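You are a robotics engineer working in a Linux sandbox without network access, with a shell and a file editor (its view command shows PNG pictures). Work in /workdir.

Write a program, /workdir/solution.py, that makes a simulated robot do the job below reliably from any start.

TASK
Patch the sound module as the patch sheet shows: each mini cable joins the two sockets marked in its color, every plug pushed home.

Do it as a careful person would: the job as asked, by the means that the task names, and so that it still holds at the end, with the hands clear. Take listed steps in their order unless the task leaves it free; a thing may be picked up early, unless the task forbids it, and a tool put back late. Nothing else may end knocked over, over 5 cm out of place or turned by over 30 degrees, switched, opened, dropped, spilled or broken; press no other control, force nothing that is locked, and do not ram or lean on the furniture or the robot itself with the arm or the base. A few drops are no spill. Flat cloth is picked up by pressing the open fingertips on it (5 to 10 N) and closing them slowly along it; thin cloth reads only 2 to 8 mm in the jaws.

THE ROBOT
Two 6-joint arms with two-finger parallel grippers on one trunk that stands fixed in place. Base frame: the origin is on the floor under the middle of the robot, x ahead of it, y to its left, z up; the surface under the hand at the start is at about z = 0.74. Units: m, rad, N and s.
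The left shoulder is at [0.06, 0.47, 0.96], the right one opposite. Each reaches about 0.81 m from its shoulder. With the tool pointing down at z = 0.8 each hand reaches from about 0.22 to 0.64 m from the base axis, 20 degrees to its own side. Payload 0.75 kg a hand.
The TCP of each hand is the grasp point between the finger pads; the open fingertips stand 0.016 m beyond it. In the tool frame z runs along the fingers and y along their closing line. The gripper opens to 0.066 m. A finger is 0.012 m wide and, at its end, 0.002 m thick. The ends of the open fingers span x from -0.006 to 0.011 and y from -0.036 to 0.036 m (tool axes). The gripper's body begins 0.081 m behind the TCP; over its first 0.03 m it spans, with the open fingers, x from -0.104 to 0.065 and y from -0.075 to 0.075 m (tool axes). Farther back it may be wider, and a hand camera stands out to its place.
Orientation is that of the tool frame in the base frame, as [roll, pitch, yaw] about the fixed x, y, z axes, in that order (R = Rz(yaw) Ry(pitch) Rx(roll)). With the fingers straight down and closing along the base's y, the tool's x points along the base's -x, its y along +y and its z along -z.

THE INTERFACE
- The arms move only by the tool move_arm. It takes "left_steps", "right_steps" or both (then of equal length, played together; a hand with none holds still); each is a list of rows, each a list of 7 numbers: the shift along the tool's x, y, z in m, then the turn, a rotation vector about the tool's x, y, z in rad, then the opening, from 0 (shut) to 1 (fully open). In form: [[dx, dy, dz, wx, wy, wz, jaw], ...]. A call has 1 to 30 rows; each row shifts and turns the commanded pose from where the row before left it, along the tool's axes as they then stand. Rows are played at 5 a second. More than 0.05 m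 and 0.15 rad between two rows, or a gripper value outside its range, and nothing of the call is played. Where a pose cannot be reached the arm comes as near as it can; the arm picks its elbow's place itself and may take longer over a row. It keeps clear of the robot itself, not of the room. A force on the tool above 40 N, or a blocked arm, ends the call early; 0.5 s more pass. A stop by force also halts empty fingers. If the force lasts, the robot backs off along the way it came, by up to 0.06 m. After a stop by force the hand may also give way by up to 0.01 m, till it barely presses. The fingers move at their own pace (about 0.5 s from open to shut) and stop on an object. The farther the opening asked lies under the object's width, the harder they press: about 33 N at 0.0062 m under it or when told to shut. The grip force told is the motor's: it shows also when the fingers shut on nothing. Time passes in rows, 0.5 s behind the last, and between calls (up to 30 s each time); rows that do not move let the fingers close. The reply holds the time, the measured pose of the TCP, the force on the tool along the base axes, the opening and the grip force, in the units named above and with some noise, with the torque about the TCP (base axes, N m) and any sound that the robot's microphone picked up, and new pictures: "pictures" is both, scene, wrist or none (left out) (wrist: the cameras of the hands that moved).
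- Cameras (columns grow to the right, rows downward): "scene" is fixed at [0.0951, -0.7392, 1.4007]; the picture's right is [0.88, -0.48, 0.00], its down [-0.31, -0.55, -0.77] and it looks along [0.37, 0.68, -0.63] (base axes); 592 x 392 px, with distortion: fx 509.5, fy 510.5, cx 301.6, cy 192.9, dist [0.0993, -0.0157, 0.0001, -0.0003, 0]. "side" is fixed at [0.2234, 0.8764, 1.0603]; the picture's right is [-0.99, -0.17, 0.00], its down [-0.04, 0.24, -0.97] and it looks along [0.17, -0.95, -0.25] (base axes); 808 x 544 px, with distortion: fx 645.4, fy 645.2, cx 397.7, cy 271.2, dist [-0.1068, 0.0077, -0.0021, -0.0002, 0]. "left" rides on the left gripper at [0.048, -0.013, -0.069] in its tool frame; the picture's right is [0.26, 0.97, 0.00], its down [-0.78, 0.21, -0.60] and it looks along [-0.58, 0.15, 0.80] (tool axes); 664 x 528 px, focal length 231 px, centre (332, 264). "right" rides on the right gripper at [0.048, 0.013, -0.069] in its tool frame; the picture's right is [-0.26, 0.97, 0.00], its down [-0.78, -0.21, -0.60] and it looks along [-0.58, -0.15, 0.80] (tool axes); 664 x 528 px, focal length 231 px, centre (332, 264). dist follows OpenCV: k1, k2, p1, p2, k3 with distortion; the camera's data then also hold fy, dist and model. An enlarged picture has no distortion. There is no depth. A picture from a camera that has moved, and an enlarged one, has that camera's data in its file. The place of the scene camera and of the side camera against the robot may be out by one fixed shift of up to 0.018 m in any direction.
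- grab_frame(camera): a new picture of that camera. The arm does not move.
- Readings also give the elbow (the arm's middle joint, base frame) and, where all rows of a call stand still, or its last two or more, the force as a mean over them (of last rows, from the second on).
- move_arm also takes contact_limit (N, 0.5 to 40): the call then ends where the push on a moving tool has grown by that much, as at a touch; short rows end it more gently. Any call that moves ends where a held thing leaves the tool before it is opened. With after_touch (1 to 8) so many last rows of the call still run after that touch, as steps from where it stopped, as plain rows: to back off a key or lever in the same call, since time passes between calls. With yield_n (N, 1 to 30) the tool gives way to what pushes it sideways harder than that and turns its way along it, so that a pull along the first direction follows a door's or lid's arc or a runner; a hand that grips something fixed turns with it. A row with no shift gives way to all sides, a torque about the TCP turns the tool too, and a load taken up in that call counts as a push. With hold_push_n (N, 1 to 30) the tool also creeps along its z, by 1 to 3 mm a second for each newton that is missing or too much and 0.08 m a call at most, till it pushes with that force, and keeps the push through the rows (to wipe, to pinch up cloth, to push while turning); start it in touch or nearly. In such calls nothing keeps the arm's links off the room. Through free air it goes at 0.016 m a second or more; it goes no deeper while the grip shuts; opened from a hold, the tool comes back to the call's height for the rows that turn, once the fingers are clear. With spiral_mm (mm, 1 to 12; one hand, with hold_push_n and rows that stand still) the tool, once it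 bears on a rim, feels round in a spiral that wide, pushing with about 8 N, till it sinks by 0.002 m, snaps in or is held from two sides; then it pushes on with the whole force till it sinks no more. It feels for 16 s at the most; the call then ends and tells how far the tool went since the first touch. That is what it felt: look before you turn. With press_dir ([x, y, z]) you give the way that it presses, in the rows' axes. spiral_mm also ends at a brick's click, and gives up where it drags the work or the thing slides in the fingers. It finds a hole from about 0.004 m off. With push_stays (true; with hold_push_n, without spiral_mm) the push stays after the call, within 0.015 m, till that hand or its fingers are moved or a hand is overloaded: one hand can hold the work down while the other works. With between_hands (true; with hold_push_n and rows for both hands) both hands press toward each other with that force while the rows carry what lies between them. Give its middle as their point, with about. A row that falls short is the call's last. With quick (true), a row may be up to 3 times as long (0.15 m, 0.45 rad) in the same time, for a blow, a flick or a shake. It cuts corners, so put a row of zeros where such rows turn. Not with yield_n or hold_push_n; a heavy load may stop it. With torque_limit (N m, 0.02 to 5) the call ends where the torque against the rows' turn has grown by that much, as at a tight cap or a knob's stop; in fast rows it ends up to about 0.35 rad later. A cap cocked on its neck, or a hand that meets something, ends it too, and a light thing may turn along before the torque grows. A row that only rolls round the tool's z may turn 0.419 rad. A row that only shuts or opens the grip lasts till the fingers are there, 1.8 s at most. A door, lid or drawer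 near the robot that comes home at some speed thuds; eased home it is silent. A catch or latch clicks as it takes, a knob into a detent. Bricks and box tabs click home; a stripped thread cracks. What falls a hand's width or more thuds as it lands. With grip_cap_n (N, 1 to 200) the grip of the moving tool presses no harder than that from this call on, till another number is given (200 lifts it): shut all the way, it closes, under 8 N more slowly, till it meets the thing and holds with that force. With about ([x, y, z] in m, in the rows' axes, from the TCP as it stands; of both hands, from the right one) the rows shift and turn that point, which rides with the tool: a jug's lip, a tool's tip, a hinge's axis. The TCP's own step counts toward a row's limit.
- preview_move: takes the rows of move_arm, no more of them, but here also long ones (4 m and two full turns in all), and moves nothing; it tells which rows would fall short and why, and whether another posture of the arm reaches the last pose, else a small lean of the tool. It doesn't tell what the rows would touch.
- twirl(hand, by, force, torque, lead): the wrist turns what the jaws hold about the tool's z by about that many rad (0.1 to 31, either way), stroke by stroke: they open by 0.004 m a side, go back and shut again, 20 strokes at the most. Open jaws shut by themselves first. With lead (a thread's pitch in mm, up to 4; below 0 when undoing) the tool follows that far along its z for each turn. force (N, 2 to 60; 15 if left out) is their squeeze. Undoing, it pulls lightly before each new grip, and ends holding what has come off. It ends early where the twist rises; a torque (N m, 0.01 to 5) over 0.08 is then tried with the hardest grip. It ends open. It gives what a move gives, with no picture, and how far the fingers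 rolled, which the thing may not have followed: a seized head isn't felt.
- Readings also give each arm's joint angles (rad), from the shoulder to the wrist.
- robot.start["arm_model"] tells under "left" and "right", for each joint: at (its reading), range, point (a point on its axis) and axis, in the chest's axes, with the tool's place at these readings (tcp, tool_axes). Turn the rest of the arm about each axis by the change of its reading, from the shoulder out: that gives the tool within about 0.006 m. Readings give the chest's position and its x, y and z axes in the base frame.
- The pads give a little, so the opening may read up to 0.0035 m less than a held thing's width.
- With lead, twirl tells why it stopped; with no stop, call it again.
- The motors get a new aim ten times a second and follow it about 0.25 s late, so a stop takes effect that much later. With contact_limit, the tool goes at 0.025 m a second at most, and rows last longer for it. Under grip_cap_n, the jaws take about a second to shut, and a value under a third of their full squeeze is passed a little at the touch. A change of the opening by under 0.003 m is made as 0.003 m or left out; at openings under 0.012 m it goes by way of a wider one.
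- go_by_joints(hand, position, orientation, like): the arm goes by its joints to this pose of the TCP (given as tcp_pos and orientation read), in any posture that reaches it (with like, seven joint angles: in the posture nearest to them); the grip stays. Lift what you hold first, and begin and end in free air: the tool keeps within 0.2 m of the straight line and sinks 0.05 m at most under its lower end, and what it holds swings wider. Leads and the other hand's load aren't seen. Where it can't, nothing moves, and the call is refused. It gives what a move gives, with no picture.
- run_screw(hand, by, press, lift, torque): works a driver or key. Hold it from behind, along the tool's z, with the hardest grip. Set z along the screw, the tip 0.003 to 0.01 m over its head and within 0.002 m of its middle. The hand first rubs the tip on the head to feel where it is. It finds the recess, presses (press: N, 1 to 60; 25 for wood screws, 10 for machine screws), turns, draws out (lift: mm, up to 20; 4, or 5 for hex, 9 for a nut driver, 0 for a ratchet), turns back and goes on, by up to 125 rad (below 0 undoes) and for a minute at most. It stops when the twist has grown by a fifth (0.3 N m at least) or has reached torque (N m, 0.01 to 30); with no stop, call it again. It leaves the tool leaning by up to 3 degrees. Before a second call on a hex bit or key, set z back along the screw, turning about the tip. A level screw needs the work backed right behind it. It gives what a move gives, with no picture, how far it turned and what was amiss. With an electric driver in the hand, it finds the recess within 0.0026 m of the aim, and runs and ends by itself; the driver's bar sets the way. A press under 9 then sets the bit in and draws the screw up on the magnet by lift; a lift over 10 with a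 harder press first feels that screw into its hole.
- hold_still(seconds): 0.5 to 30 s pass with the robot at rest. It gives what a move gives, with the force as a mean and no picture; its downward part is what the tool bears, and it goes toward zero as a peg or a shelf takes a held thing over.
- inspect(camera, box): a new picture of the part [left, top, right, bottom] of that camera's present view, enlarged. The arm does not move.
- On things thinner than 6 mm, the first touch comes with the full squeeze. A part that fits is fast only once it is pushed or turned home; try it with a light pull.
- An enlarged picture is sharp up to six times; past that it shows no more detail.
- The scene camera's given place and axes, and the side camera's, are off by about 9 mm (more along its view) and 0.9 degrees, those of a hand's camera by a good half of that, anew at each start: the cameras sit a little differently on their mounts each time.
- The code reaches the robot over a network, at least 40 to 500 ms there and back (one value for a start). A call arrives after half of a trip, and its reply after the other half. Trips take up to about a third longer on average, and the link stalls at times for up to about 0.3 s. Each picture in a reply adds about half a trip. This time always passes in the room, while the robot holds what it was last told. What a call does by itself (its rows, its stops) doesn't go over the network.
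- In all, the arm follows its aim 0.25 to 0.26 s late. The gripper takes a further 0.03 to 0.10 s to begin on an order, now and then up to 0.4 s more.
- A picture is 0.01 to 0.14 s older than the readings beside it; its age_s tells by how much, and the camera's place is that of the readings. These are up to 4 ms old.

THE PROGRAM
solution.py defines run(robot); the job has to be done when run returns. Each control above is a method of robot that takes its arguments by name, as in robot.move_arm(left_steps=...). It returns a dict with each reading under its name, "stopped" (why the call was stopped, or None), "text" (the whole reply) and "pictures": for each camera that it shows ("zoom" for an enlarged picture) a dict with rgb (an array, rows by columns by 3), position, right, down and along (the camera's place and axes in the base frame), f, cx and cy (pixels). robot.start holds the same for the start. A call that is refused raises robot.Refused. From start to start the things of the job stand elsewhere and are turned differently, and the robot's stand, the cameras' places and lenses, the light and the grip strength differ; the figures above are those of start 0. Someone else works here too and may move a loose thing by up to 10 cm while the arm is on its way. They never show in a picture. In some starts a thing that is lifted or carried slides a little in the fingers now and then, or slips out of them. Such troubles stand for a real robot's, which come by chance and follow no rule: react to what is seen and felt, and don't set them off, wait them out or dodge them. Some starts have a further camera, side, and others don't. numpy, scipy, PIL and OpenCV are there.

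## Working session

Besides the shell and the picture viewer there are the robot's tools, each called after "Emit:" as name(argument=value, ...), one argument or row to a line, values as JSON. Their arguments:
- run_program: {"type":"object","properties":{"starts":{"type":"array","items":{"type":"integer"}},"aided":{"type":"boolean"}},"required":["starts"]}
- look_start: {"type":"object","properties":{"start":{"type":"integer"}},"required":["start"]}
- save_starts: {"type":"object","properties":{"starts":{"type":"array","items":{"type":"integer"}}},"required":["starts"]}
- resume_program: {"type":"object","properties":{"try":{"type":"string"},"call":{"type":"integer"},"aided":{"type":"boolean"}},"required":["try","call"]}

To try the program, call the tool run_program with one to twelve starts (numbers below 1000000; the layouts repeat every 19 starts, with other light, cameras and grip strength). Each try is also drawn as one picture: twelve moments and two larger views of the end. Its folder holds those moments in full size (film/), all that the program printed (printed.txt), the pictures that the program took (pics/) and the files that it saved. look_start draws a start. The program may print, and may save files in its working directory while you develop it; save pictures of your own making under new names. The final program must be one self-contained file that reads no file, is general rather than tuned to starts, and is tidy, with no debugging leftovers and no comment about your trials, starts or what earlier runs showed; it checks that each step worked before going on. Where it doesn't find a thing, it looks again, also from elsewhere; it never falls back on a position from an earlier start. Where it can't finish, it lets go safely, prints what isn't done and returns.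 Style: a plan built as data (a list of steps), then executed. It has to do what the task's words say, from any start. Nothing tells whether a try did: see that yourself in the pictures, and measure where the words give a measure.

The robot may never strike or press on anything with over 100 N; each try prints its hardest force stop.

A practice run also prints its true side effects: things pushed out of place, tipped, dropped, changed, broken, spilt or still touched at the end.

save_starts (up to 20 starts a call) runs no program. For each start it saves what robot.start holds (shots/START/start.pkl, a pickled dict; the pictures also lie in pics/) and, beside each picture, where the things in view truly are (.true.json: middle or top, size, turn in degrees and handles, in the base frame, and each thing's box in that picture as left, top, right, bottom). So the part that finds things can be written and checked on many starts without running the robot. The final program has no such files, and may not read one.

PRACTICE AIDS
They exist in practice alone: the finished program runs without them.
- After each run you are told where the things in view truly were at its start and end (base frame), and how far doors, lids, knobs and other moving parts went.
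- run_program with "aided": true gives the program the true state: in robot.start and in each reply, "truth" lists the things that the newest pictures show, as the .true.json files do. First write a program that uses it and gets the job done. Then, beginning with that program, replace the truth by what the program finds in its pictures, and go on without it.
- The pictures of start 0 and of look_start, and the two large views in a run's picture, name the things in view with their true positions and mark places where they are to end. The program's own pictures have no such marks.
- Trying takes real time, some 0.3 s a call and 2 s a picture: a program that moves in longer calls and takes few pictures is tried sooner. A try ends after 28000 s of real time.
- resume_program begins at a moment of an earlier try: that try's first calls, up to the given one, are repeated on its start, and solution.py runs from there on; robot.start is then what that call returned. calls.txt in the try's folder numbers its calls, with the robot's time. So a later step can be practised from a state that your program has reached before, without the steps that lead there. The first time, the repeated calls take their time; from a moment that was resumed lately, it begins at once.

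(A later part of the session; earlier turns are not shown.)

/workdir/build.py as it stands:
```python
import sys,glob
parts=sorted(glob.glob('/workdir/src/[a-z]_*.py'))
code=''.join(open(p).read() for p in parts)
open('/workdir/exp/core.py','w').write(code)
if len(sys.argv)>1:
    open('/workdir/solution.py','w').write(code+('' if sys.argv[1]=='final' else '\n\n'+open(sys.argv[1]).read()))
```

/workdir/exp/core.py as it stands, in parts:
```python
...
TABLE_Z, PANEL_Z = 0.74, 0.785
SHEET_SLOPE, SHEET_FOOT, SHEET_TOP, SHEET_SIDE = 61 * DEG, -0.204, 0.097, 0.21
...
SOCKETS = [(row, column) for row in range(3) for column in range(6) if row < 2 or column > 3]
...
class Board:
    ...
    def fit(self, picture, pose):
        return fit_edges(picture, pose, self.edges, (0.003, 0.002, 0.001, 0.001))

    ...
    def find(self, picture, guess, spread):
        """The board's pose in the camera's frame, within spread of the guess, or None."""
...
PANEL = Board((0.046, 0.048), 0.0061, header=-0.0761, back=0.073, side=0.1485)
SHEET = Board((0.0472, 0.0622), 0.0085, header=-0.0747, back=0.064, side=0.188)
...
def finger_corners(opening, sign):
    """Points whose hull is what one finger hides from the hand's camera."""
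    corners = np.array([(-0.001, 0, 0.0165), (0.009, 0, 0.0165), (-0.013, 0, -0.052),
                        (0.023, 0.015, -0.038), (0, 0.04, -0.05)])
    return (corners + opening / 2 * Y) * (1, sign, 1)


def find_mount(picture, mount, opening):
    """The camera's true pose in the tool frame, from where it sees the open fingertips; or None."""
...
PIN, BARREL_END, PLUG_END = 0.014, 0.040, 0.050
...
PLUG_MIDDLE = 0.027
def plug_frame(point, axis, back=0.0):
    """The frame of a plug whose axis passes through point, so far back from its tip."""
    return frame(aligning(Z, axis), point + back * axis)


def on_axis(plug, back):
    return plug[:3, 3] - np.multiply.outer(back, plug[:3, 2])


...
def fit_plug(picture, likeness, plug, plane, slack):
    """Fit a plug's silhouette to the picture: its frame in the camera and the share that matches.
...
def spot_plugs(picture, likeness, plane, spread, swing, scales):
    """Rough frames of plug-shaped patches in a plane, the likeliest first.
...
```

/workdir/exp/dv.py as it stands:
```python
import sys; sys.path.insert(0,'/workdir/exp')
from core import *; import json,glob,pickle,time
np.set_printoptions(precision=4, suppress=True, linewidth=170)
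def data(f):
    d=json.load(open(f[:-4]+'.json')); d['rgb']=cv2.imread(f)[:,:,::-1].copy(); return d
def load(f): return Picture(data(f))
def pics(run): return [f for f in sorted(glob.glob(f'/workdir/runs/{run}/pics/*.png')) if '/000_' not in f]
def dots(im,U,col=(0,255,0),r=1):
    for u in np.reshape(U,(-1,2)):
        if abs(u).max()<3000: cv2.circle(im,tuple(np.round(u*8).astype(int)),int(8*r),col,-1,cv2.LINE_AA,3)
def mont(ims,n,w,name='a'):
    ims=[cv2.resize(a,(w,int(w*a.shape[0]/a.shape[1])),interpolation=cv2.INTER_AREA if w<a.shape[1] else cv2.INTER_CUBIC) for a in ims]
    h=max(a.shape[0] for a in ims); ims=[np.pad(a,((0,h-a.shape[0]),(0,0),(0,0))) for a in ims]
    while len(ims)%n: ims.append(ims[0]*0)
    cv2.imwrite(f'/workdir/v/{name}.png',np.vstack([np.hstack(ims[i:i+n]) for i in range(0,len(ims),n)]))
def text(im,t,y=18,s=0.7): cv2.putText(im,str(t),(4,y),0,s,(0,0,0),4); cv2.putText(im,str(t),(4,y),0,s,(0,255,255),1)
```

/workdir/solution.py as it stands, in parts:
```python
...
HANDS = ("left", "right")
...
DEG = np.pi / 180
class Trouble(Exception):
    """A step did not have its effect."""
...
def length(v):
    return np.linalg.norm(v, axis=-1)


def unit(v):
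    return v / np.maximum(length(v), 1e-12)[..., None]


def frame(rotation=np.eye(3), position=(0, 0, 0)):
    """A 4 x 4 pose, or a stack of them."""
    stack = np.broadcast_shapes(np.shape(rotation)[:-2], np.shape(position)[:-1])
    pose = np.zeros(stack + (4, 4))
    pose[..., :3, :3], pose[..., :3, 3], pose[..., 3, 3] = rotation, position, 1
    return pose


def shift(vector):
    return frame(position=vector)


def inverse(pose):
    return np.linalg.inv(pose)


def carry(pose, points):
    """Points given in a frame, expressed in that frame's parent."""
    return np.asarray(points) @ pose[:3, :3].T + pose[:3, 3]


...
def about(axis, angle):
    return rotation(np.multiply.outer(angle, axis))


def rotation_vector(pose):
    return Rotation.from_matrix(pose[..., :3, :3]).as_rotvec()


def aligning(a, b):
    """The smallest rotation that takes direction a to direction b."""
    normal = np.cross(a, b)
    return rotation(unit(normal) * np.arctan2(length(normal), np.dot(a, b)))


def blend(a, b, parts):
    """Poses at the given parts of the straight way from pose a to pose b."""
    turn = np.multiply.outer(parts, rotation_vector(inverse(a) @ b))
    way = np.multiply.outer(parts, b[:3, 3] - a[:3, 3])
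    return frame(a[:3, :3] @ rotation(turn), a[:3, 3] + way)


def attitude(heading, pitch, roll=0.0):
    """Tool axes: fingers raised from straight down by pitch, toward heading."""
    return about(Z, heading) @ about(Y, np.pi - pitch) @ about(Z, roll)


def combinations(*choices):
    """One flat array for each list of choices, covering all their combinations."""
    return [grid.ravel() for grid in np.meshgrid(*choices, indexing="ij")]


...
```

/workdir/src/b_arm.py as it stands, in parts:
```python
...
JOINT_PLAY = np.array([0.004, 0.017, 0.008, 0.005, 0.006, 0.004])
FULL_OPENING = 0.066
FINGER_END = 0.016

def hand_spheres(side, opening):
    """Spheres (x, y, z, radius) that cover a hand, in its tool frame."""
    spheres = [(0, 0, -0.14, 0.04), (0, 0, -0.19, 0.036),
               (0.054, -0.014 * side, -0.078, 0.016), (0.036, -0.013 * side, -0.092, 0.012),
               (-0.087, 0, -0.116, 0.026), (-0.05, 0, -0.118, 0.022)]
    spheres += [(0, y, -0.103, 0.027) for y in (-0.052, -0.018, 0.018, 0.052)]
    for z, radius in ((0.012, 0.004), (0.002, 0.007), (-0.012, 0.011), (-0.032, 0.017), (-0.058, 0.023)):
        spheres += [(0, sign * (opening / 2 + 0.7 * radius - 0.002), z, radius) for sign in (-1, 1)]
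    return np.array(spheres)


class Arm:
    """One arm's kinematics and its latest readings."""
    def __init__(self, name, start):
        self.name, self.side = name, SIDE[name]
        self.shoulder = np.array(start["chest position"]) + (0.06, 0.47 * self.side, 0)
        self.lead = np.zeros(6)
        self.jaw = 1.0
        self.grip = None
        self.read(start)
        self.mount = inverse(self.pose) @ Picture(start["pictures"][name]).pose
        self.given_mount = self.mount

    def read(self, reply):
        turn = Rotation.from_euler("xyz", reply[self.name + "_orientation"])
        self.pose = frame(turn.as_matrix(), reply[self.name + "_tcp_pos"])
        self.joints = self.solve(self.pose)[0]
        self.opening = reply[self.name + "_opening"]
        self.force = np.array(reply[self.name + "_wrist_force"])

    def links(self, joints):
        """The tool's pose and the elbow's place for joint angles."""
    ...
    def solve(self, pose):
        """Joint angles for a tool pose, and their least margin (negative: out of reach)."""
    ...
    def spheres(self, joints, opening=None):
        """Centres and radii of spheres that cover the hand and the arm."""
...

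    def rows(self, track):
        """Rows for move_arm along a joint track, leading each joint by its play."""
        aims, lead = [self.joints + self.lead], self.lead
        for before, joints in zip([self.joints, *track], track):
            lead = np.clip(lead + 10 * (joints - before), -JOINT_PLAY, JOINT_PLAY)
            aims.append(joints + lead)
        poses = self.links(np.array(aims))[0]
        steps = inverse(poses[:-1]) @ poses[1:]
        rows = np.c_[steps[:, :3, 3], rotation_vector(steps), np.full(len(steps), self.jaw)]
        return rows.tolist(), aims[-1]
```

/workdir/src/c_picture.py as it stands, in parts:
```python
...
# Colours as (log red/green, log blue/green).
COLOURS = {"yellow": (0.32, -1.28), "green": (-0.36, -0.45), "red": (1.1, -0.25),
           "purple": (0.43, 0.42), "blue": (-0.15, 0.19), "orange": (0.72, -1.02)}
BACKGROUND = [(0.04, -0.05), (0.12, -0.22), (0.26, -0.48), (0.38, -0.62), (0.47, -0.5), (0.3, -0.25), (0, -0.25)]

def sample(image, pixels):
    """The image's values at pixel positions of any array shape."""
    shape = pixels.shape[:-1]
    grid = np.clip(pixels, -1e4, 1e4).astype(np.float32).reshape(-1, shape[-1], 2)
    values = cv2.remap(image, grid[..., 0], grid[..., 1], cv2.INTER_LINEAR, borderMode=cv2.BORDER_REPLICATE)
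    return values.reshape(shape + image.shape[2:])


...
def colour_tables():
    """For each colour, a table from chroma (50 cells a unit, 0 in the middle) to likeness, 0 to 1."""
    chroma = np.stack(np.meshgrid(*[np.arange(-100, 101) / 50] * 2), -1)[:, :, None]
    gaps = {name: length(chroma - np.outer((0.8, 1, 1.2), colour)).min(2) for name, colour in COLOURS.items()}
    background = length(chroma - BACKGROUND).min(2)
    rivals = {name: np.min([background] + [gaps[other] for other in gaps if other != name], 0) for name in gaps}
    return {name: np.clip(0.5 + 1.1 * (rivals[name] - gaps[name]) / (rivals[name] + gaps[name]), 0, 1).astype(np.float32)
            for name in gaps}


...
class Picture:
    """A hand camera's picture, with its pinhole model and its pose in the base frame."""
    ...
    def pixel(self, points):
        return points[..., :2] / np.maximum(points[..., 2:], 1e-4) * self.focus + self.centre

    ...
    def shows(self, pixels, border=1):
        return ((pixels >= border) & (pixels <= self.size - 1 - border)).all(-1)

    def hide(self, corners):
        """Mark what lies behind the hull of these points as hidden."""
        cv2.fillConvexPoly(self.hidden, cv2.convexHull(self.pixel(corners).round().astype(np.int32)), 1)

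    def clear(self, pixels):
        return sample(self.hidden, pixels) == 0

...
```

View /workdir/v/a.png

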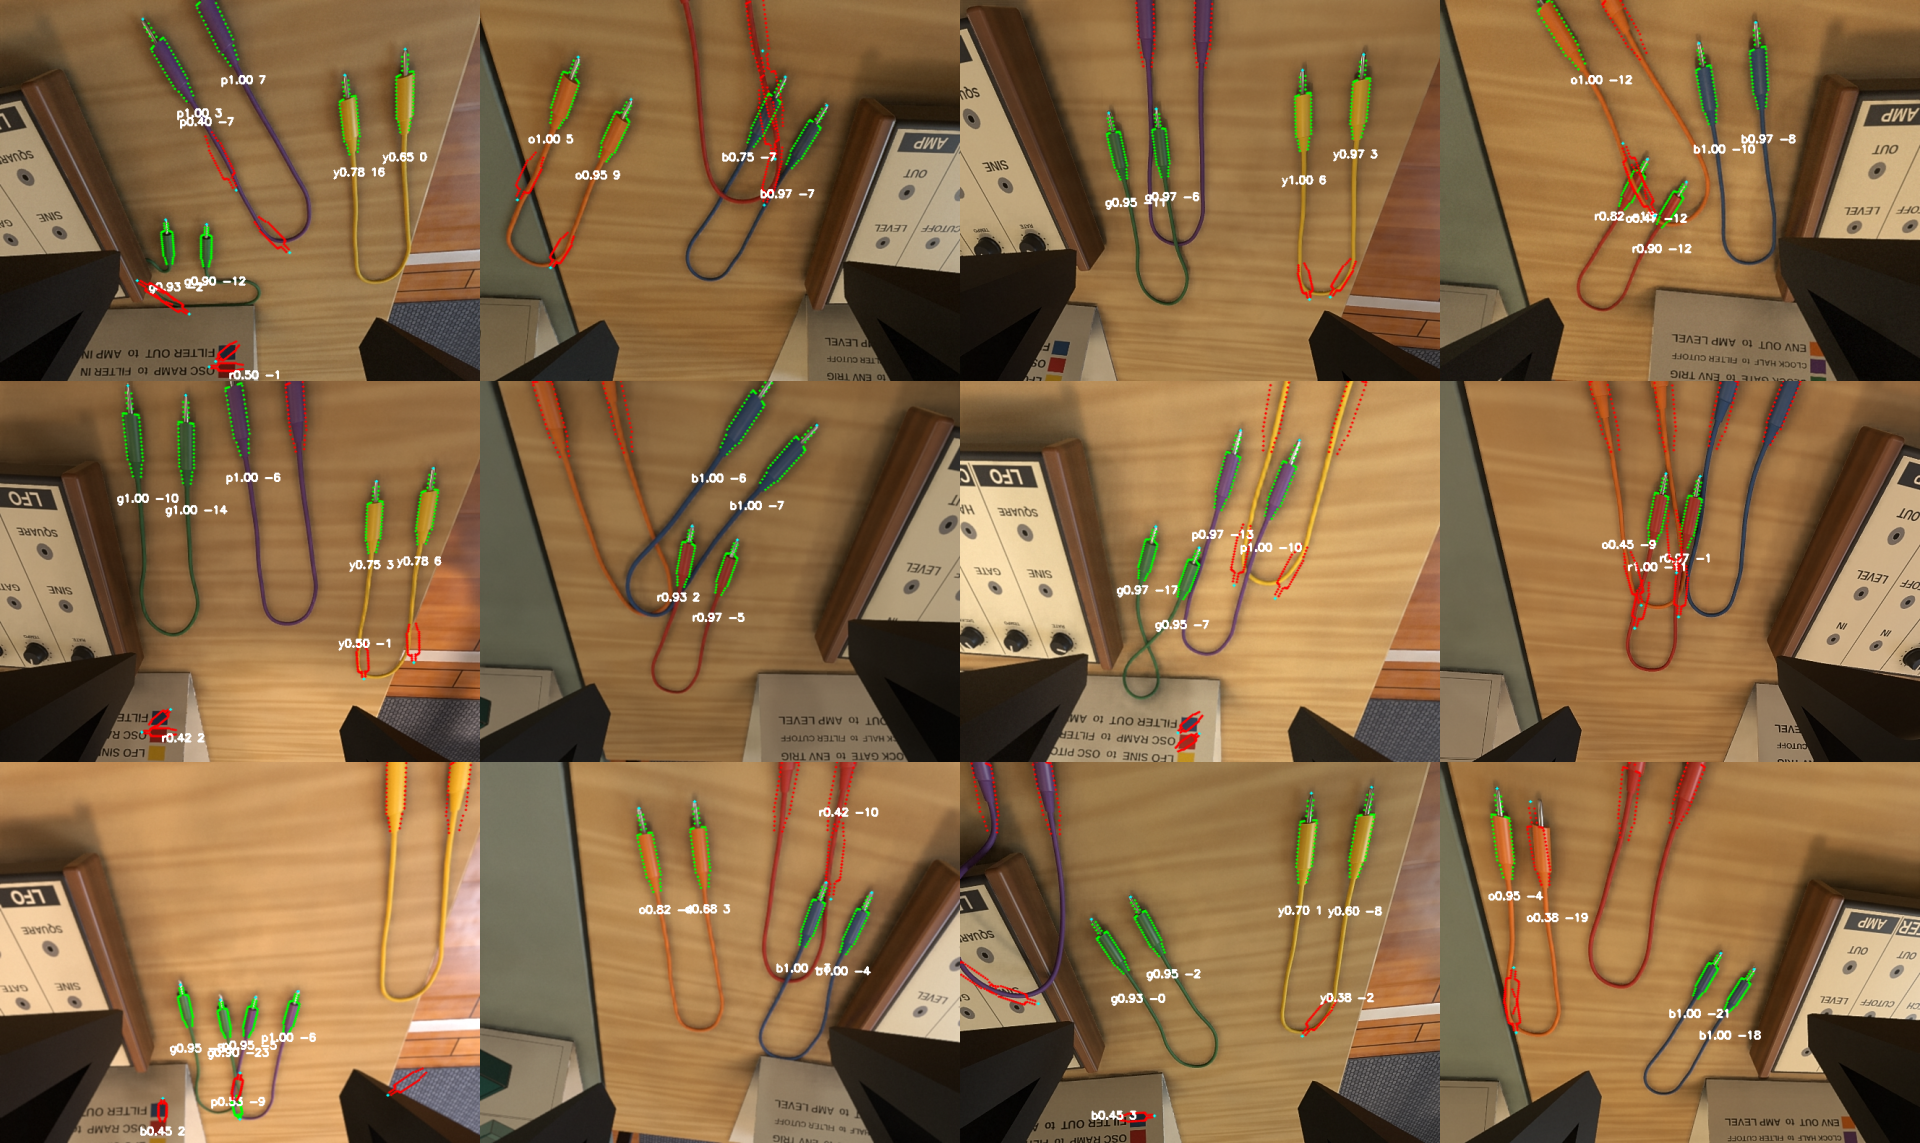

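```bash
cd /workdir
python3 - <<'E'
s=open('src/c_picture.py').read()
a=s.index('COLOURS = {'); b=s.index('BACKGROUND')
s=s[:a]+'''COLOURS = {"yellow": (0.28, -1.12), "green": (-0.29, -0.42), "red": (1.0, -0.26),
           "purple": (0.38, 0.35), "blue": (-0.15, 0.19), "orange": (0.7, -0.9)}
'''+s[b:]
open('src/c_picture.py','w').write(s)
s=open('src/b_arm.py').read()
a=s.index('    def rows(self, track):')
s=s[:a]+'''    def aims(self, track):
        """Joint commands for a track, from the present one on: each joint is led by its play."""
        aims, lead = [self.joints + self.lead], self.lead
        for before, joints in zip([self.joints, *track], track):
            lead = np.clip(lead + 10 * (joints - before), -JOINT_PLAY, JOINT_PLAY)
            aims.append(joints + lead)
        return np.array(aims)

    def steps(self, track):
        """Shifts and turns, in the tool's axes, from each pose of a joint track to the next."""
        poses = self.links(track)[0]
        steps = inverse(poses[:-1]) @ poses[1:]
        return np.c_[steps[:, :3, 3], rotation_vector(steps)]

'''
s=s.replace('''        self.mount = inverse(self.pose) @ Picture(start["pictures"][name]).pose
        self.given_mount = self.mount
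''','''        self.lens = Picture(start["pictures"][name])
        self.mount = inverse(self.pose) @ self.lens.pose
''').replace("FINGER_END = 0.016","FINGER_END, FINGER_MIDDLE = 0.016, 0.0045").replace("spheres += [(0, sign * (opening","spheres += [(FINGER_MIDDLE, sign * (opening")
s=s.replace('''spheres += [(FINGER_MIDDLE, sign * (opening / 2 + 0.7 * radius - 0.002), z, radius) for sign in (-1, 1)]''','''aside = opening / 2 + 0.7 * radius - 0.002
        spheres += [(FINGER_MIDDLE, sign * aside, z, radius) for sign in (-1, 1)]''')
open('src/b_arm.py','w').write(s)
E
cat > src/f_world.py <<'E'

# ------------------------------------------------------------------ obstacles

class World:
    """What is known of the room: boxes for the arms to keep clear of."""

    def __init__(self):
        self.panel = self.sheet = None
        self.seated = {}

    def socket(self, socket):
        return carry(self.panel, PANEL.dots[SOCKETS.index(socket)])

    def boxes(self, plugs=()):
        """Poses and half sizes: the table, the robot's deck and bases, the module and the sheet."""
        boxes = [(shift((0.7, 0, TABLE_Z - 0.1)), (0.6, 1.5, 0.1)), (shift((0, 0, 0.735)), (0.17, 0.65, 0.1))]
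        boxes += [(shift((0.06, 0.47 * side, 0.92)), (0.08, 0.08, 0.09)) for side in (-1, 1)]
        if self.panel is not None:
            boxes += [(self.panel @ shift((-0.009, 0, -0.025)), (0.092, 0.166, 0.025)),
                      (self.panel @ shift((0.052, 0.048, 0.009)), (0.011, 0.083, 0.009))]
            boxes += [(frame(self.panel[:3, :3], self.socket(socket) + 0.024 * Z), (0.005, 0.005, 0.024))
                      for socket in [*self.seated, *plugs]]
        if self.sheet is not None:
            half = (SHEET_TOP - SHEET_FOOT) / 2
            boxes.append((self.sheet @ shift((SHEET_FOOT + half, 0, -0.1)), (half, SHEET_SIDE, 0.1)))
        return boxes

    def gaps(self, centres, radii, plugs=()):
        """The gap between each sphere and each box (last axis); negative where they overlap."""
        gaps = []
        for pose, half in self.boxes(plugs):
            beyond = abs(carry(inverse(pose), centres)) - half
            gaps.append(length(beyond.clip(0)) + beyond.max(-1).clip(None, 0) - radii)
        return np.stack(gaps, -1)

    def crowding(self, arm, joints, opening=None, room=0.03, plugs=()):
        """A cost for each posture that grows as the arm comes within room of an obstacle."""
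        gaps = self.gaps(*arm.spheres(joints, opening), plugs).min(-2)
        return ((1 - gaps / room).clip(0) ** 2).sum(-1) + 300 * (-0.003 - gaps).clip(0).sum(-1)


def gap_between(arms, postures):
    """The least gap between the two arms, for each pair of postures."""
    (a, a_radii), (b, b_radii) = (arm.spheres(joints) for arm, joints in zip(arms, postures))
    return (length(a[..., :, None, :] - b[..., None, :, :]) - a_radii[:, None] - b_radii).min((-1, -2))

E
cat > src/g_rig.py <<'E'

# ------------------------------------------------------------ moving, looking

ROW_SHIFT, ROW_TURN, CALL_ROWS = 0.047, 0.142, 30
CABLE_REACH = 0.225


class Rig:
    """Both arms: straight moves, routes around obstacles, grips and pictures."""

    def __init__(self, robot, world):
        self.robot, self.world = robot, world
        self.arms = [Arm(name, robot.start) for name in HANDS]

    def other(self, arm):
        return self.arms[arm is self.arms[0]]

    def call(self, **arguments):
        """One call of move_arm; takes in its readings and notices a lost grip."""
        reply = self.robot.move_arm(**arguments)
        for arm in self.arms:
            arm.read(reply)
        return reply

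    def check_grips(self):
        for arm in self.arms:
            if arm.grip and arm.opening < arm.grip.width / 2:
                colour, arm.grip = arm.grip.colour, None
                raise Trouble(f"the {colour} cable slipped out of the {arm.name} hand")

    def play(self, tracks, pace=0.85, **options):
        """Play joint tracks of equal length, one for each moving arm; pace is the share of full speed."""
        aims = {arm: arm.aims(track) for arm, track in tracks.items()}
        steps = np.array([arm.steps(aim) for arm, aim in aims.items()])
        sizes = np.maximum(length(steps[..., :3]) / ROW_SHIFT, length(steps[..., 3:]) / ROW_TURN).max(0)
        way = np.r_[0, np.cumsum(sizes + 1e-9)]
        marks = np.linspace(0, way[-1], int(way[-1] / pace) + 2)
        aims = {arm: np.transpose([np.interp(marks, way, joint) for joint in aim.T]) for arm, aim in aims.items()}
        for first in range(0, len(marks) - 1, CALL_ROWS):
            parts = {arm: aim[first:first + CALL_ROWS + 1] for arm, aim in aims.items()}
            reply = self.call(**options, **{arm.name + "_steps": [[*row, arm.jaw] for row in arm.steps(part).tolist()]
                                            for arm, part in parts.items()})
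            astray = max(length(arm.links(part[-1])[0][:3, 3] - arm.pose[:3, 3]) for arm, part in parts.items())
            for arm, part in parts.items():
                arm.lead = np.clip(part[-1] - arm.joints, -JOINT_PLAY, JOINT_PLAY) * (not reply["stopped"])
            self.check_grips()
            if reply["stopped"] or astray > 0.04:
                raise Trouble(f"a move ended early ({reply['stopped'] or 'it fell short'})")

    def straight(self, arm, pose, pace=0.6):
        """Move the tool along a straight line."""
        joints, margin = arm.solve(blend(arm.pose, pose, np.linspace(0, 1, 13)[1:]))
        if margin.min() < -0.12 or abs(np.diff([arm.joints, *joints], axis=0)).max() > 0.6:
            raise Trouble(f"the {arm.name} hand cannot go straight there")
        self.play({arm: joints}, pace)

    def tether(self, places):
        """The length spanned by a cable that is held at both ends, for the hands at these places."""
        ends = [place for arm, place in zip(self.arms, places) if arm.grip]
        held = [arm.grip.colour for arm in self.arms if arm.grip]
        ends += [self.world.socket(socket) + 0.02 * Z for socket, colour in self.world.seated.items() if colour in held]
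        return length(ends[0] - ends[1]) if len(ends) == 2 else np.zeros(np.shape(places[0])[:-1])

    def route(self, goals, floor=0.0):
        """Move arms to joint goals, bowing the way up or inward as far as it needs to stay clear."""
        parts = np.linspace(0, 1, 33)
        bow = np.sin(np.pi * parts)[:, None] ** 0.7
        plain = [arm.joints + np.outer(parts, goals.get(arm, arm.joints) - arm.joints) for arm in self.arms]
        ways = []
        for arm, track in zip(self.arms, plain):
            poses = arm.links(track)[0]
            inward = unit((arm.shoulder - poses[:, :3, 3]) * (1, 1, 0))
            ways.append([])
            for up, back in itertools.product((0, 0.03, 0.07, 0.12, -0.04), (0, 0.04, 0.08, 0.13)) if arm in goals else [(0, 0)]:
                bowed = shift(bow * (up * Z + back * inward)) @ poses
                joints, margin = arm.solve(bowed)
                if (up, back) == (0, 0):
                    joints = track
                elif margin.min() < min(0, margin[0]) - 0.02 or abs(np.diff(joints, axis=0)).max() > 0.35:
                    continue
                gaps = self.world.gaps(*arm.spheres(joints)).min(1)
                lack = shortfall(gaps, 0.035) + shortfall(bowed[:, 2, 3] - floor, 0)
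                ways[-1].append((joints, bowed[:, :3, 3], lack, abs(up) + back))
        choices = []
        for pair in sorted(itertools.product(*ways), key=lambda pair: pair[0][3] + pair[1][3]):
            tracks, places, lacks, detours = zip(*pair)
            lack = sum(lacks) + shortfall(CABLE_REACH - self.tether(places), 0)
            if not choices or lack < min(choices)[0]:
                lack += shortfall(gap_between(self.arms, tracks), 0.04)
                choices.append((lack, len(choices), tracks))
                if lack < 0.003:
                    break
        lack, _, tracks = min(choices)
        if lack > 0.025:
            raise Trouble("there is no clear way for the hands")
        self.play({arm: track[1:] for arm, track in zip(self.arms, tracks) if arm in goals})

    def set_jaw(self, arm, opening):
        """Open or shut the fingers where the hand stands."""
        arm.jaw = opening / FULL_OPENING
        self.call(**{arm.name + "_steps": [[0, 0, 0, 0, 0, 0, arm.jaw]]})

    def look(self, arm, target=None, size=0.0):
        """A picture from the hand, enlarged to about size metres around a target; fingers marked as hidden."""
        if target is None:
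            picture = Picture(self.robot.grab_frame(camera=arm.name)["pictures"][arm.name])
        else:
            point, lens = carry(inverse(arm.pose @ arm.mount), target), arm.lens
            half = lens.size / 2 * min(1, size * lens.focus / max(point[2], 0.05) / lens.size[1])
            middle = np.clip(lens.pixel(point), half, lens.size - half)
            box = np.r_[middle - half, middle + half].round().astype(int).tolist()
            picture = Picture(self.robot.inspect(camera=arm.name, box=box)["pictures"]["zoom"])
        picture.pose = arm.pose @ arm.mount
        for sign in [-arm.side] if arm.grip else [-1, 1]:
            picture.hide(carry(inverse(arm.mount), finger_corners(arm.opening, sign)))
        return picture


def shortfall(gaps, wanted):
    """How far gaps along a way fall below what is wanted, or below what its two ends have."""
    return max(0, (np.minimum(wanted, np.minimum(gaps[0], gaps[-1])) - gaps).max())


def cheapest(arm, poses, costs, what):
    """The joints of the reachable pose with the least cost; costs is a function of joints."""
    joints, margin = arm.solve(poses)
    reachable = margin > 0
    if not reachable.any():
        raise Trouble(f"the {arm.name} hand cannot reach {what}")
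    total = costs(joints) + (1 - margin / 0.25).clip(0) ** 2
    return joints[np.where(reachable, total, np.inf).argmin()]

E
cat > src/h_job.py <<'E'

# -------------------------------------------------------------------- the job

class Hold:
    """A way to hold a cable's end.

    angle is that between the fingers and the pin, which leans toward the camera; the fingers
    meet the axis so far back from the pin's tip, and so deep along their own length.
    """

    def __init__(self, angle, back, depth, width):
        self.angle, self.back, self.width = angle, back, width
        self.point = np.array([FINGER_MIDDLE, 0, FINGER_END - depth])

    def tool(self, plug, closing, angle=None, back=None):
        """Tool poses that hold the plug so, with the fingers closing nearest to the given directions."""
        axis = plug[:3, 2]
        angle = np.asarray(self.angle if angle is None else angle)[..., None]
        y = unit(closing - np.multiply.outer(closing @ axis, axis))
        z = axis * np.cos(angle) + np.cross(axis, y) * np.sin(angle)
        axes = np.stack(np.broadcast_arrays(np.cross(y, z), y, z), -1)
        return frame(axes, on_axis(plug, self.back if back is None else back) - axes @ self.point)

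    def plug(self, angle=None, back=None):
        """The plug's frame in the tool frame."""
        return plug_frame(self.point, about(Y, self.angle if angle is None else angle)[:, 2],
                          self.back if back is None else back)


PICK = Hold(90 * DEG, PLUG_MIDDLE, 0.005, 0.011)
INSERT = Hold(48 * DEG, 0.033, 0.011, 0.011)
CORD = Hold(90 * DEG, 0.078, 0.010, 0.002)
NARROW = 0.028


class Grip:
    """What a hand holds: a cable's colour, the hold, and the plug's frame in the tool frame."""

    def __init__(self, colour, hold, plug):
        self.colour, self.hold, self.plug, self.width = colour, hold, plug, hold.width


def retracted(pose, distance):
    return pose @ shift(-distance * Z)


def travel(arm, joints):
    return abs(joints - arm.joints).max(-1)


def facing(plug):
    """A frame at the plug's middle with x along its pin and z toward the origin, as far as that goes."""
    middle, x = on_axis(plug, PLUG_MIDDLE), plug[:3, 2]
    y = unit(np.cross(x, middle))
    return frame(np.transpose([x, y, np.cross(x, y)]), middle)


def levelled(camera, board, slope=0.0):
    """A board's pose in the base frame, with the tilt error of the camera's pose taken out."""
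    seen = camera @ board
    up = seen[:3, :3] @ (np.sin(slope), 0, np.cos(slope))
    return shift(camera[:3, 3]) @ frame(aligning(up, Z)) @ shift(-camera[:3, 3]) @ seen


class Job:
    def __init__(self, robot):
        self.world = World()
        self.rig = Rig(robot, self.world)
        self.arms = self.rig.arms
        self.lying = {}

    # ---- finding things

    def view(self, arm, target, distance, pitch=0.0, heading=0.0):
        """Joints that point the hand at a target from a distance, near the wished pitch and heading."""
        turns, tilts, rolls, ways = combinations(np.arange(-90, 91, 15) * DEG, np.arange(-15, 46, 7.5) * DEG,
                                                 np.arange(-90, 91, 15) * DEG, distance * np.array([1, 1.2, 1.45]))
        poses = frame(attitude(heading + turns, pitch + tilts, rolls), target) @ shift(np.outer(-ways, Z) - 0.02 * X)
        wished = attitude(heading, pitch)
        costs = 3 * length(poses[:, :3, 2] - wished[:, 2]) + length(poses[:, :3, 0] - wished[:, 0]) + 2 * ways / distance
        return cheapest(arm, poses, lambda joints: costs + 3 * self.world.crowding(arm, joints, room=0.06), "a view")

    def home(self, arm):
        return arm.solve(frame(attitude(-0.5 * arm.side, 25 * DEG), (0.3, 0.24 * arm.side, 1.1)))[0]

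    def find_module(self):
        """Find the panel from above, and see where each camera sits on its hand."""
        guess, panels, unseen = shift((0.43, 0, PANEL_Z)), [], list(self.arms)
        for pitch, x in ((8, 0.32), (-5, 0.3), (25, 0.34), (15, 0.26)):
            self.rig.route({arm: arm.solve(frame(attitude(0, pitch * DEG), (x, 0.13 * arm.side, 1.1)))[0]
                            for arm in self.arms})
            for arm in self.arms:
                picture = self.rig.look(arm)
                picture.hidden[:] = 0
                mount = find_mount(picture, arm.mount, arm.opening) if arm in unseen else None
                if mount is not None:
                    arm.mount = mount
                    unseen.remove(arm)
                camera = arm.pose @ arm.mount
                panel = PANEL.find(picture, inverse(camera) @ guess, 0.17)
                if panel is not None:
                    panels.append(levelled(camera, panel))
            if len(panels) >= 2 and not unseen:
                break
        places = np.array([panel[:3, 3] for panel in panels])
        if unseen or not panels or np.ptp(places, axis=0).max() > 0.06:
            raise Trouble("the module was not seen clearly")
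        turn = np.mean([rotation_vector(panel)[2] for panel in panels])
        self.world.panel = frame(about(Z, turn), [*places.mean(0)[:2], PANEL_Z])

    def read_sheet(self):
        """Find the sheet behind the module and read which sockets each colour joins."""
        guess = frame(about(Y, -SHEET_SLOPE), self.world.panel[:3, 3] + (0.22, 0, 0.135))
        self.world.sheet = guess @ shift(0.04 * Z)
        for arm in sorted(self.arms, key=lambda arm: -arm.side * guess[1, 3]) * 2:
            other = self.rig.other(arm)
            self.rig.route({arm: self.view(arm, guess[:3, 3], 0.36, 60 * DEG), other: self.home(other)})
            picture = self.rig.look(arm, guess[:3, 3] - 0.02 * Z, 0.46)
            sheet = SHEET.find(picture, inverse(picture.pose) @ guess, 0.13)
            if sheet is None:
                continue
            guess = levelled(picture.pose, sheet, SHEET_SLOPE)
            guess[2, 3] = TABLE_Z - SHEET_FOOT * np.sin(SHEET_SLOPE)
            self.world.sheet = guess
            discs = picture.pixel(carry(sheet, SHEET.dots[:, None] + 0.004 * about(Z, np.arange(6))[..., 0]))
            if not (picture.shows(discs) & picture.clear(discs)).all():
                continue
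            shares = {colour: sample(picture.likeness(colour), discs).mean(1) for colour in COLOURS}
            patch = {colour: [socket for socket, part in zip(SOCKETS, share) if part > 0.6]
                     for colour, share in shares.items() if share.max() > 0.6}
            if patch and all(len(sockets) == 2 for sockets in patch.values()):
                return patch
        raise Trouble("the patch sheet could not be read")

    def plugs_in(self, picture, colour, plane, spread, swing, scales, slack):
        """Plugs of a colour in a picture, as frames in the base frame; plane is where to expect them."""
        likeness, plane = picture.likeness(colour), inverse(picture.pose) @ plane
        fits = [fit_plug(picture, likeness, plug, plane, slack)
                for plug in spot_plugs(picture, likeness, plane, spread, swing, scales)]
        return [picture.pose @ plug for plug, share in sorted(fits, key=lambda fit: -fit[1]) if share > 0.58]

    def lying_plugs(self, picture, colour, place, spread):
        """Plugs of a colour that lie around a place, on the table or on the module."""
        plane = shift([*place[:2], TABLE_Z + 0.008])
        return self.plugs_in(picture, colour, plane, spread, np.pi, (1, 1.2), (0.015, 0.15))

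    def search_places(self):
        return [carry(self.world.panel, (x, y, TABLE_Z - PANEL_Z))
                for x, y in ((-0.03, 0.3), (-0.03, -0.3), (-0.14, 0.1), (-0.14, -0.1), (0.08, 0.27), (0.08, -0.27),
                             (-0.14, 0.4), (-0.14, -0.4), (0.03, 0))]

    def nearer_arm(self, place):
        return min(self.arms, key=lambda arm: length(place - arm.shoulder))

    def find_cables(self, colours):
        """Look at the table on both sides of the module and note where the plugs lie."""
        places = dict(zip(self.arms, self.search_places()))
        self.rig.route({arm: self.view(arm, place, 0.3, 5 * DEG) for arm, place in places.items()})
        for arm, place in places.items():
            picture = self.rig.look(arm, place, 0.42)
            for colour in colours:
                plugs = self.lying_plugs(picture, colour, place, 0.22)[:2]
                if plugs:
                    self.lying[colour] = np.mean([on_axis(plug, PLUG_MIDDLE) for plug in plugs], 0)

    # ---- picking a cable off the table

    def pick_options(self, picture, plug):
        """The best way to pick a lying plug, as (cost, arm, joints, angle, back)."""
        rolls, angles, backs = combinations(np.arange(-30, 31, 10) * DEG, np.arange(60, 121, 10) * DEG, (0.022, 0.027, 0.032))
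        across = unit(np.cross(Z, plug[:3, 2]))
        poses = PICK.tool(plug, about(plug[:3, 2], rolls) @ -across, angles, backs)
        along, aside = combinations(np.linspace(-0.009, 0.009, 13), np.r_[-0.017:-0.0065:0.001, 0.007:0.0175:0.001])
        under_fingers = on_axis(plug, backs[:, None] + along) + np.outer(aside, across) - 0.003 * Z
        cables = np.max([picture.likeness(colour) for colour in COLOURS], 0)
        clutter = (sample(cables, picture.pixel(carry(inverse(picture.pose), under_fingers))) > 0.6).mean(1)
        options = []
        for arm in self.arms:
            joints, margin = arm.solve(poses)
            margin = np.minimum(margin, arm.solve(retracted(poses, 0.08))[1])
            costs = (4 * rolls ** 2 + 2 * (angles - PICK.angle) ** 2 + 30 * abs(backs - PICK.back) + 15 * clutter
                     + self.world.crowding(arm, joints, NARROW) + (1 - margin / 0.25).clip(0) ** 2
                     + np.where(margin > 0, 0, np.inf) + length(plug[:3, 3] - arm.shoulder))
            best = costs.argmin()
            options.append((costs[best], arm, poses[best], angles[best], backs[best]))
        return min(options, key=lambda option: option[0])

    def search(self, colour):
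        """Look for the cable where it last lay, then around the module; returns a picture and its plugs."""
        for place in ([self.lying[colour]] if colour in self.lying else []) + self.search_places():
            arm = self.nearer_arm(place)
            other = self.rig.other(arm)
            arm.jaw = 1.0
            self.rig.route({arm: self.view(arm, place, 0.15), other: self.home(other)})
            picture = self.rig.look(arm, place, 0.24)
            plugs = self.lying_plugs(picture, colour, place, 0.15)[:2]
            if plugs:
                self.lying[colour] = np.mean([on_axis(plug, PLUG_MIDDLE) for plug in plugs], 0)
                return picture, plugs
        raise Trouble(f"the {colour} cable was not found")

    def pick(self, colour):
        """Pick the cable up by one of its plugs and lift it till the other one hangs free."""
        picture, plugs = self.search(colour)
        options = [(*self.pick_options(picture, plug), plug) for plug in plugs]
        cost, arm, pose, angle, back, plug = min(options, key=lambda option: option[0])
        if cost > 12:
            raise Trouble(f"no {colour} plug can be reached")
        other = self.rig.other(arm)
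        arm.jaw = 0.04 / FULL_OPENING
        self.rig.route({arm: arm.solve(retracted(pose, 0.07))[0], other: self.home(other)})
        closing = pose[:3, 1]
        for height in (0.022, 0.022, 0.022, 0.022):
            picture = self.rig.look(arm, on_axis(plug, PLUG_MIDDLE), 0.1)
            plane = frame(about(Z, np.arctan2(plug[1, 2], plug[0, 2])), on_axis(plug, PLUG_MIDDLE))
            seen = self.plugs_in(picture, colour, plane, 0.02, 24 * DEG, (0.9, 1, 1.1), (0.01, 0.15))
            if not seen:
                raise Trouble(f"the {colour} plug is no longer where it lay")
            plug = min(seen, key=lambda seen: length(seen[:3, 3] - plug[:3, 3]))
            flat = plug_frame(on_axis(plug, back), unit(plug[:3, 2] * (1, 1, 0)), back)
            pose = PICK.tool(flat, closing, angle, back)
            miss = inverse(arm.pose) @ retracted(pose, height)
            if length(miss[:2, 3]) < 0.004 and abs(miss[2, 3]) < 0.012 and length(rotation_vector(miss)) < 6 * DEG:
                break
            self.rig.straight(arm, retracted(pose, height))
        arm.jaw = NARROW / FULL_OPENING
        self.rig.straight(arm, shift(-0.002 * Z) @ pose, pace=0.2)
        self.close_on(arm, colour, PICK, PICK.plug(angle, back))
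        self.rig.straight(arm, shift(0.06 * Z) @ arm.pose, pace=0.3)
        self.lift(arm)

    def close_on(self, arm, colour, hold, plug):
        self.rig.set_jaw(arm, 0)
        if not 0.5 * hold.width < arm.opening < hold.width + 0.003:
            missed = arm.opening
            self.rig.set_jaw(arm, NARROW)
            self.rig.straight(arm, retracted(arm.pose, 0.06))
            raise Trouble(f"the {arm.name} hand missed the {colour} cable (it shut to {1000 * missed:.0f} mm)")
        arm.grip = Grip(colour, hold, plug)

    def lift(self, arm):
        """Raise the held end, as nearly straight up as the arm can, till the cable hangs clear."""
        outward = unit((arm.pose[:3, 3] - arm.shoulder) * (1, 1, 0))
        pitches, reaches = combinations(np.arange(0, 81, 10) * DEG, np.arange(-0.15, 0.151, 0.03))
        poses = frame(about(np.cross(outward, Z), pitches) @ arm.pose[:3, :3],
                      arm.pose[:3, 3] * (1, 1, 0) + 1.2 * Z + np.outer(reaches, outward))
        costs = pitches + 15 * abs(reaches)
        self.rig.route({arm: cheapest(arm, poses, lambda joints: costs + self.world.crowding(arm, joints), "up")})

    # ---- taking the hanging end

    def presenting(self, arm):
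        """Joints that hold the cable's end high over the middle, and where its other plug will hang."""
        hanging = np.array([0.31, 0.02 * arm.side, 0.97])
        turns, pitches, rolls = combinations(np.arange(-100, -19, 10) * DEG * arm.side, np.arange(40, 101, 10) * DEG,
                                             np.arange(-165, 166, 15) * DEG)
        axes = attitude(turns, pitches, rolls)
        leaving = axes @ -arm.grip.plug[:3, 2]
        cable_end = hanging + np.outer(0.265 - 0.035 * leaving[:, 2], Z) - 0.045 * leaving * (1, 1, 0)
        poses = frame(axes, cable_end - axes @ on_axis(arm.grip.plug, PLUG_END))
        costs = 4 * (leaving[:, 2] - 0.15).clip(0) + abs(turns + 65 * DEG * arm.side) + abs(pitches - 70 * DEG)
        return cheapest(arm, poses, lambda joints: costs + 0.5 * travel(arm, joints), "the middle"), hanging

    def approach(self, arm, plug, hold, distance):
        """Joints that stand a distance short of holding a plug, on the arm's own side of it."""
        closing = np.cross(Z, unit((plug[:3, 3] - arm.shoulder) * (1, 1, 0)))
        turns = np.arange(-40, 41, 10) * DEG
        poses = retracted(hold.tool(plug, about(Z, turns) @ closing), distance)
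        return cheapest(arm, poses, lambda joints: abs(turns) + self.world.crowding(arm, joints), "the hanging plug")

    def take(self, arm, colour, hold, plug, spread):
        """Home in on a plug that hangs or stands about there, and shut the fingers on it."""
        closing = arm.pose[:3, 1]
        for distance in (0.05, 0.015, 0, 0, 0, 0, 0, 0):
            picture = self.rig.look(arm, on_axis(plug, PLUG_MIDDLE), 2 * spread + 0.06)
            plane = picture.pose @ facing(inverse(picture.pose) @ plug)
            scales = (0.64, 0.8, 1, 1.25, 1.55) if spread > 0.04 else (0.88, 1, 1.14)
            seen = self.plugs_in(picture, colour, plane, spread, 36 * DEG, scales, (spread, 0.2))
            if not seen:
                raise Trouble(f"the free {colour} plug was not seen")
            plug, spread = seen[0], 0.025
            pose = hold.tool(plug, closing)
            miss = inverse(arm.pose) @ pose
            offset = carry(miss, hold.point) - hold.point
            print('   take', distance, (offset * 1e3).round(1), np.degrees(rotation_vector(miss)).round(1), plug[:3, 2].round(2))  # DEV
            if length(offset * (1, 0.4, 1)) < 0.0022 and length(rotation_vector(miss)) < 4 * DEG:
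                break
            self.rig.straight(arm, retracted(pose, distance))
        else:
            if length(offset * (1, 0.4, 1)) > 0.005:
                raise Trouble(f"the free {colour} plug does not keep still")
        self.close_on(arm, colour, hold, inverse(arm.pose) @ plug)
        if hold is INSERT:
            self.see_grip(arm)

    def see_grip(self, arm):
        """Measure how the plug sits in the fingers."""
        picture = self.rig.look(arm, carry(arm.pose, on_axis(arm.grip.plug, 0.022)), 0.06)
        self.fit_grip(arm, picture)

    def fit_grip(self, arm, picture):
        tool, likeness = inverse(arm.mount), picture.likeness(arm.grip.colour)
        between = tool @ frame(about(X, np.pi / 2))
        held = arm.grip.plug
        held = tool @ plug_frame(held[:3, 3] * (1, 0, 1), unit(held[:3, 2] * (1, 0, 1)))
        fits = [fit_plug(picture, likeness, held @ shift(slide * Z), between, (0.0004, 0.008)) for slide in (0, -0.006, 0.006)]
        plug, share = max(fits, key=lambda fit: fit[1])
        if share > 0.5:
            arm.grip.plug = arm.mount @ plug
        g = arm.grip.plug; print('   grip', round(share, 2), (g[:3, 3] * 1e3).round(1), np.degrees(np.arctan2(g[:2, 2], g[2, 2])).round(1))  # DEV
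        return share > 0.5

    def take_hanging(self, holder, hold):
        """Let the cable hang from one hand and take its free end with the other."""
        taker = self.rig.other(holder)
        goal, place = self.presenting(holder)
        plug = plug_frame(place, -Z, PLUG_MIDDLE)
        if taker.grip:
            self.rig.straight(holder, shift(0.04 * Z) @ retracted(holder.pose, 0.03))
            self.rig.route({holder: goal, taker: self.approach(taker, plug, INSERT, 0.14)})
            taker.grip = None
            self.rig.set_jaw(taker, FULL_OPENING)
            self.rig.robot.hold_still(seconds=1.5)
        else:
            taker.jaw = 1.0
            self.rig.route({holder: goal, taker: self.approach(taker, plug, INSERT, 0.14)}, floor=1.17)
        self.take(taker, holder.grip.colour, hold, plug, 0.09)

    # ---- plugging in

    def seat(self, arm, socket, held, plugs=()):
        """The best tool pose that has the held plug home in a socket, and its cost."""
        headings = np.arange(-110, 111, 5) * DEG
        upright = aligning(held[:3, 2], -Z) @ np.eye(3)
        axes = about(Z, headings - np.arctan2(upright[1, 2], upright[0, 2])) @ upright
        poses = frame(axes, self.world.socket(socket) - PIN * Z - axes @ held[:3, 3])
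        joints, margin = arm.solve(poses)
        margin = np.minimum(margin, arm.solve(shift(0.04 * Z) @ poses)[1])
        costs = (2 * self.world.crowding(arm, joints, 0.02, 0.025, plugs) + 3 * (1 - margin / 0.4).clip(0) ** 2
                 + 0.5 * (headings - joints[:, 0]) ** 2 + 0.3 * headings ** 2 + np.where(margin > 0, 0, np.inf))
        return poses[costs.argmin()], costs.min()

    def share_out(self, sockets):
        """The order of a cable's sockets and the hand for each, as a list of (socket, arm)."""
        plans = []
        for (first, second), hands in itertools.product(itertools.permutations(sockets), itertools.product(self.arms, repeat=2)):
            cost = (self.seat(hands[0], first, INSERT.plug())[1] + self.seat(hands[1], second, INSERT.plug(), [first])[1]
                    + 3 * (hands[0] is hands[1]) + 0.1 * (second[0] - first[0])
                    + 5 * (hands[0].side - hands[1].side) * np.sign(first[1] - second[1]) * ((hands[0].side - hands[1].side) * (first[1] - second[1]) > 0))
            plans.append((cost, [(first, hands[0]), (second, hands[1])]))
        return min(plans, key=lambda plan: plan[0])[1]

    def waiting(self, arm, socket, busy, busy_postures):
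        """Joints that hold the cable's second end ready, clear of the hand that plugs in the first."""
        pose = self.seat(arm, socket, INSERT.plug())[0]
        places = np.transpose(combinations(np.arange(-0.12, 0.031, 0.03), np.arange(-0.12, 0.121, 0.03), (0.12, 0.15, 0.18)))
        poses = shift(places) @ pose

        def costs(joints):
            gaps = np.min([gap_between((arm, busy), (joints, posture)) for posture in busy_postures], 0)
            span = length(poses[:, :3, 3] - busy.links(busy_postures[-1])[0][:3, 3])
            return (5 * length(places) + 100 * (0.06 - gaps).clip(0) + 100 * (span - 0.2).clip(0)
                    + self.world.crowding(arm, joints))
        return cheapest(arm, poses, costs, "a place to wait")

    def plug_in(self, arm, socket, next_socket=None):
        """Carry the held plug over its socket, push it home, let go and back away."""
        colour, other = arm.grip.colour, self.rig.other(arm)
        pose, cost = self.seat(arm, socket, arm.grip.plug)
        if cost == np.inf:
            raise Trouble(f"the {arm.name} hand cannot reach its socket")
        hover = arm.solve(shift(0.09 * Z) @ retracted(pose, 0.03))[0]
        postures = [hover, arm.solve(pose)[0]]
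        self.rig.route({arm: hover, other: self.waiting(other, next_socket, arm, postures) if other.grip else self.home(other)})
        self.line_up(arm, socket, pose)
        self.push_home(arm, socket)
        self.world.seated[socket], arm.grip = colour, None
        self.rig.set_jaw(arm, 0.024)
        self.rig.straight(arm, retracted(arm.pose, 0.09), pace=0.4)

    def line_up(self, arm, socket, pose):
        """By sight, bring the pin's tip just over the socket with the plug square to the panel."""
        dot, panel, spread = PANEL.dots[SOCKETS.index(socket)], self.world.panel, 0.04
        for height in (0.035, 0.012, 0.004, 0.004, 0.004, 0.004, 0.004, 0.004):
            target = (carry(panel, dot) + carry(arm.pose, arm.grip.plug[:3, 3])) / 2
            picture = self.rig.look(arm, target, 0.3 if spread > 0.02 else 0.11)
            seen = PANEL.find(picture, inverse(picture.pose) @ panel, spread)
            if seen is None:
                raise Trouble("the panel was not seen")
            if spread < 0.02:
                self.fit_grip(arm, picture)
            panel, spread = picture.pose @ seen, 0.015
            plug = arm.pose @ arm.grip.plug
            offset = carry(inverse(panel), plug[:3, 3]) - dot
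            turn = aligning(plug[:3, 2], -panel[:3, 2])
            print('   line', height, (offset * 1e3).round(1), np.degrees(rotation_vector(turn)).round(1), PANEL.last[1], round(PANEL.last[2], 2))  # DEV
            if length(offset[:2]) < 0.0012 and offset[2] < 0.008 and length(rotation_vector(turn)) < 2.5 * DEG:
                break
            way = self.world.panel[:3, :3] @ (height * Z - offset)
            self.rig.straight(arm, shift(plug[:3, 3] + way) @ frame(turn) @ shift(-plug[:3, 3]) @ arm.pose, pace=0.4)
            panel = shift(panel[:3, :3] @ (height * Z - offset) * -1 + way) @ panel
        self.panel_seen = panel

    def push_home(self, arm, socket):
        reply = self.rig.call(**{arm.name + "_steps": [[0.0] * 7] * 3}, hold_push_n=28, spiral_mm=4,
                              press_dir=arm.grip.plug[:3, 2].tolist())
        arm.lead = np.zeros(6)
        print('   push', [l for l in reply['text'].split('\n') if not l.startswith(('left_', 'right_', 'chest', 'time'))], reply['stopped'], arm.force)  # DEV
        picture = self.rig.look(arm, carry(arm.pose, arm.grip.plug[:3, 3]), 0.11)
        self.fit_grip(arm, picture)
        seen = PANEL.find(picture, inverse(picture.pose) @ self.panel_seen, 0.015)
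        if seen is not None:
            print('   seated', ((carry(inverse(picture.pose @ seen) @ arm.pose, arm.grip.plug[:3, 3]) - PANEL.dots[SOCKETS.index(socket)]) * 1e3).round(1))  # DEV
        if "snap" not in reply["text"]:
            raise Trouble("no snap")

    def patch(self, colour, sockets):
        plan = self.share_out(sockets)
        print(colour, [(s, a.name) for s, a in plan])  # DEV
        self.pick(colour)
        picker = next(arm for arm in self.arms if arm.grip)
        self.take_hanging(picker, INSERT)
        self.take_hanging(self.rig.other(picker), INSERT)
        self.plug_in(plan[0][1], plan[0][0], plan[1][0])
        self.plug_in(plan[1][1], plan[1][0])

E
cat > dev/hook.py <<'E'
import pickle, traceback, time
np.set_printoptions(precision=4, suppress=True, linewidth=190)
class Spy:
    def __init__(s, robot): s.r, s.n, s.job, s.start, s.Refused = robot, 0, None, robot.start, robot.Refused
    def __getattr__(s, name):
        def f(**kw):
            s.n += 1
            r = getattr(s.r, name)(**kw)
            if 'time' in r: s.t = r['time']
            if s.job:
                pickle.dump(dict(n=s.n, name=name, kw=kw, text=r['text'], world=vars(s.job.world), arms=[{k: (vars(v) | {'hold': None} if k == 'grip' and v else v) for k, v in vars(a).items() if k != 'lens'} for a in s.job.arms]), open('log.pkl', 'ab'))
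            if 'heard' in r['text'] and 'hold_push_n' not in kw: print('   HEARD', s.n, r['text'][r['text'].index('heard'):][:40].split('\n')[0])
            return r
        return f
def traced(job, spy, names):
    for name in names:
        def wrap(f, name=name):
            def g(*a, **k):
                print(f'[{spy.n} t={getattr(spy, "t", 0):.0f}] {name}', *[getattr(x, 'name', x) for x in a if isinstance(x, (str, tuple, Arm))])
                return f(*a, **k)
            return g
        setattr(job, name, wrap(getattr(job, name)))
E
cat dev/hook.py > dev/d1.py; cat >> dev/d1.py <<'E'
def run(robot):
    spy = Spy(robot); job = spy.job = Job(spy); traced(job, spy, ['pick', 'lift', 'take_hanging', 'take', 'plug_in', 'push_home'])
    try:
        job.find_module(); patch = job.read_sheet(); job.find_cables(patch)
        print(job.world.panel[:3, 3], job.world.sheet[:3, 3], patch, {k: v.round(2) for k, v in job.lying.items()})
        for c in ['yellow']: job.patch(c, patch[c])
    except Exception: traceback.print_exc(limit=-3, file=__import__('sys').stdout)
E
python3 build.py dev/d1.py; python3 -c "import ast;ast.parse(open('solution.py').read())"
```

```text
(no output)
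```

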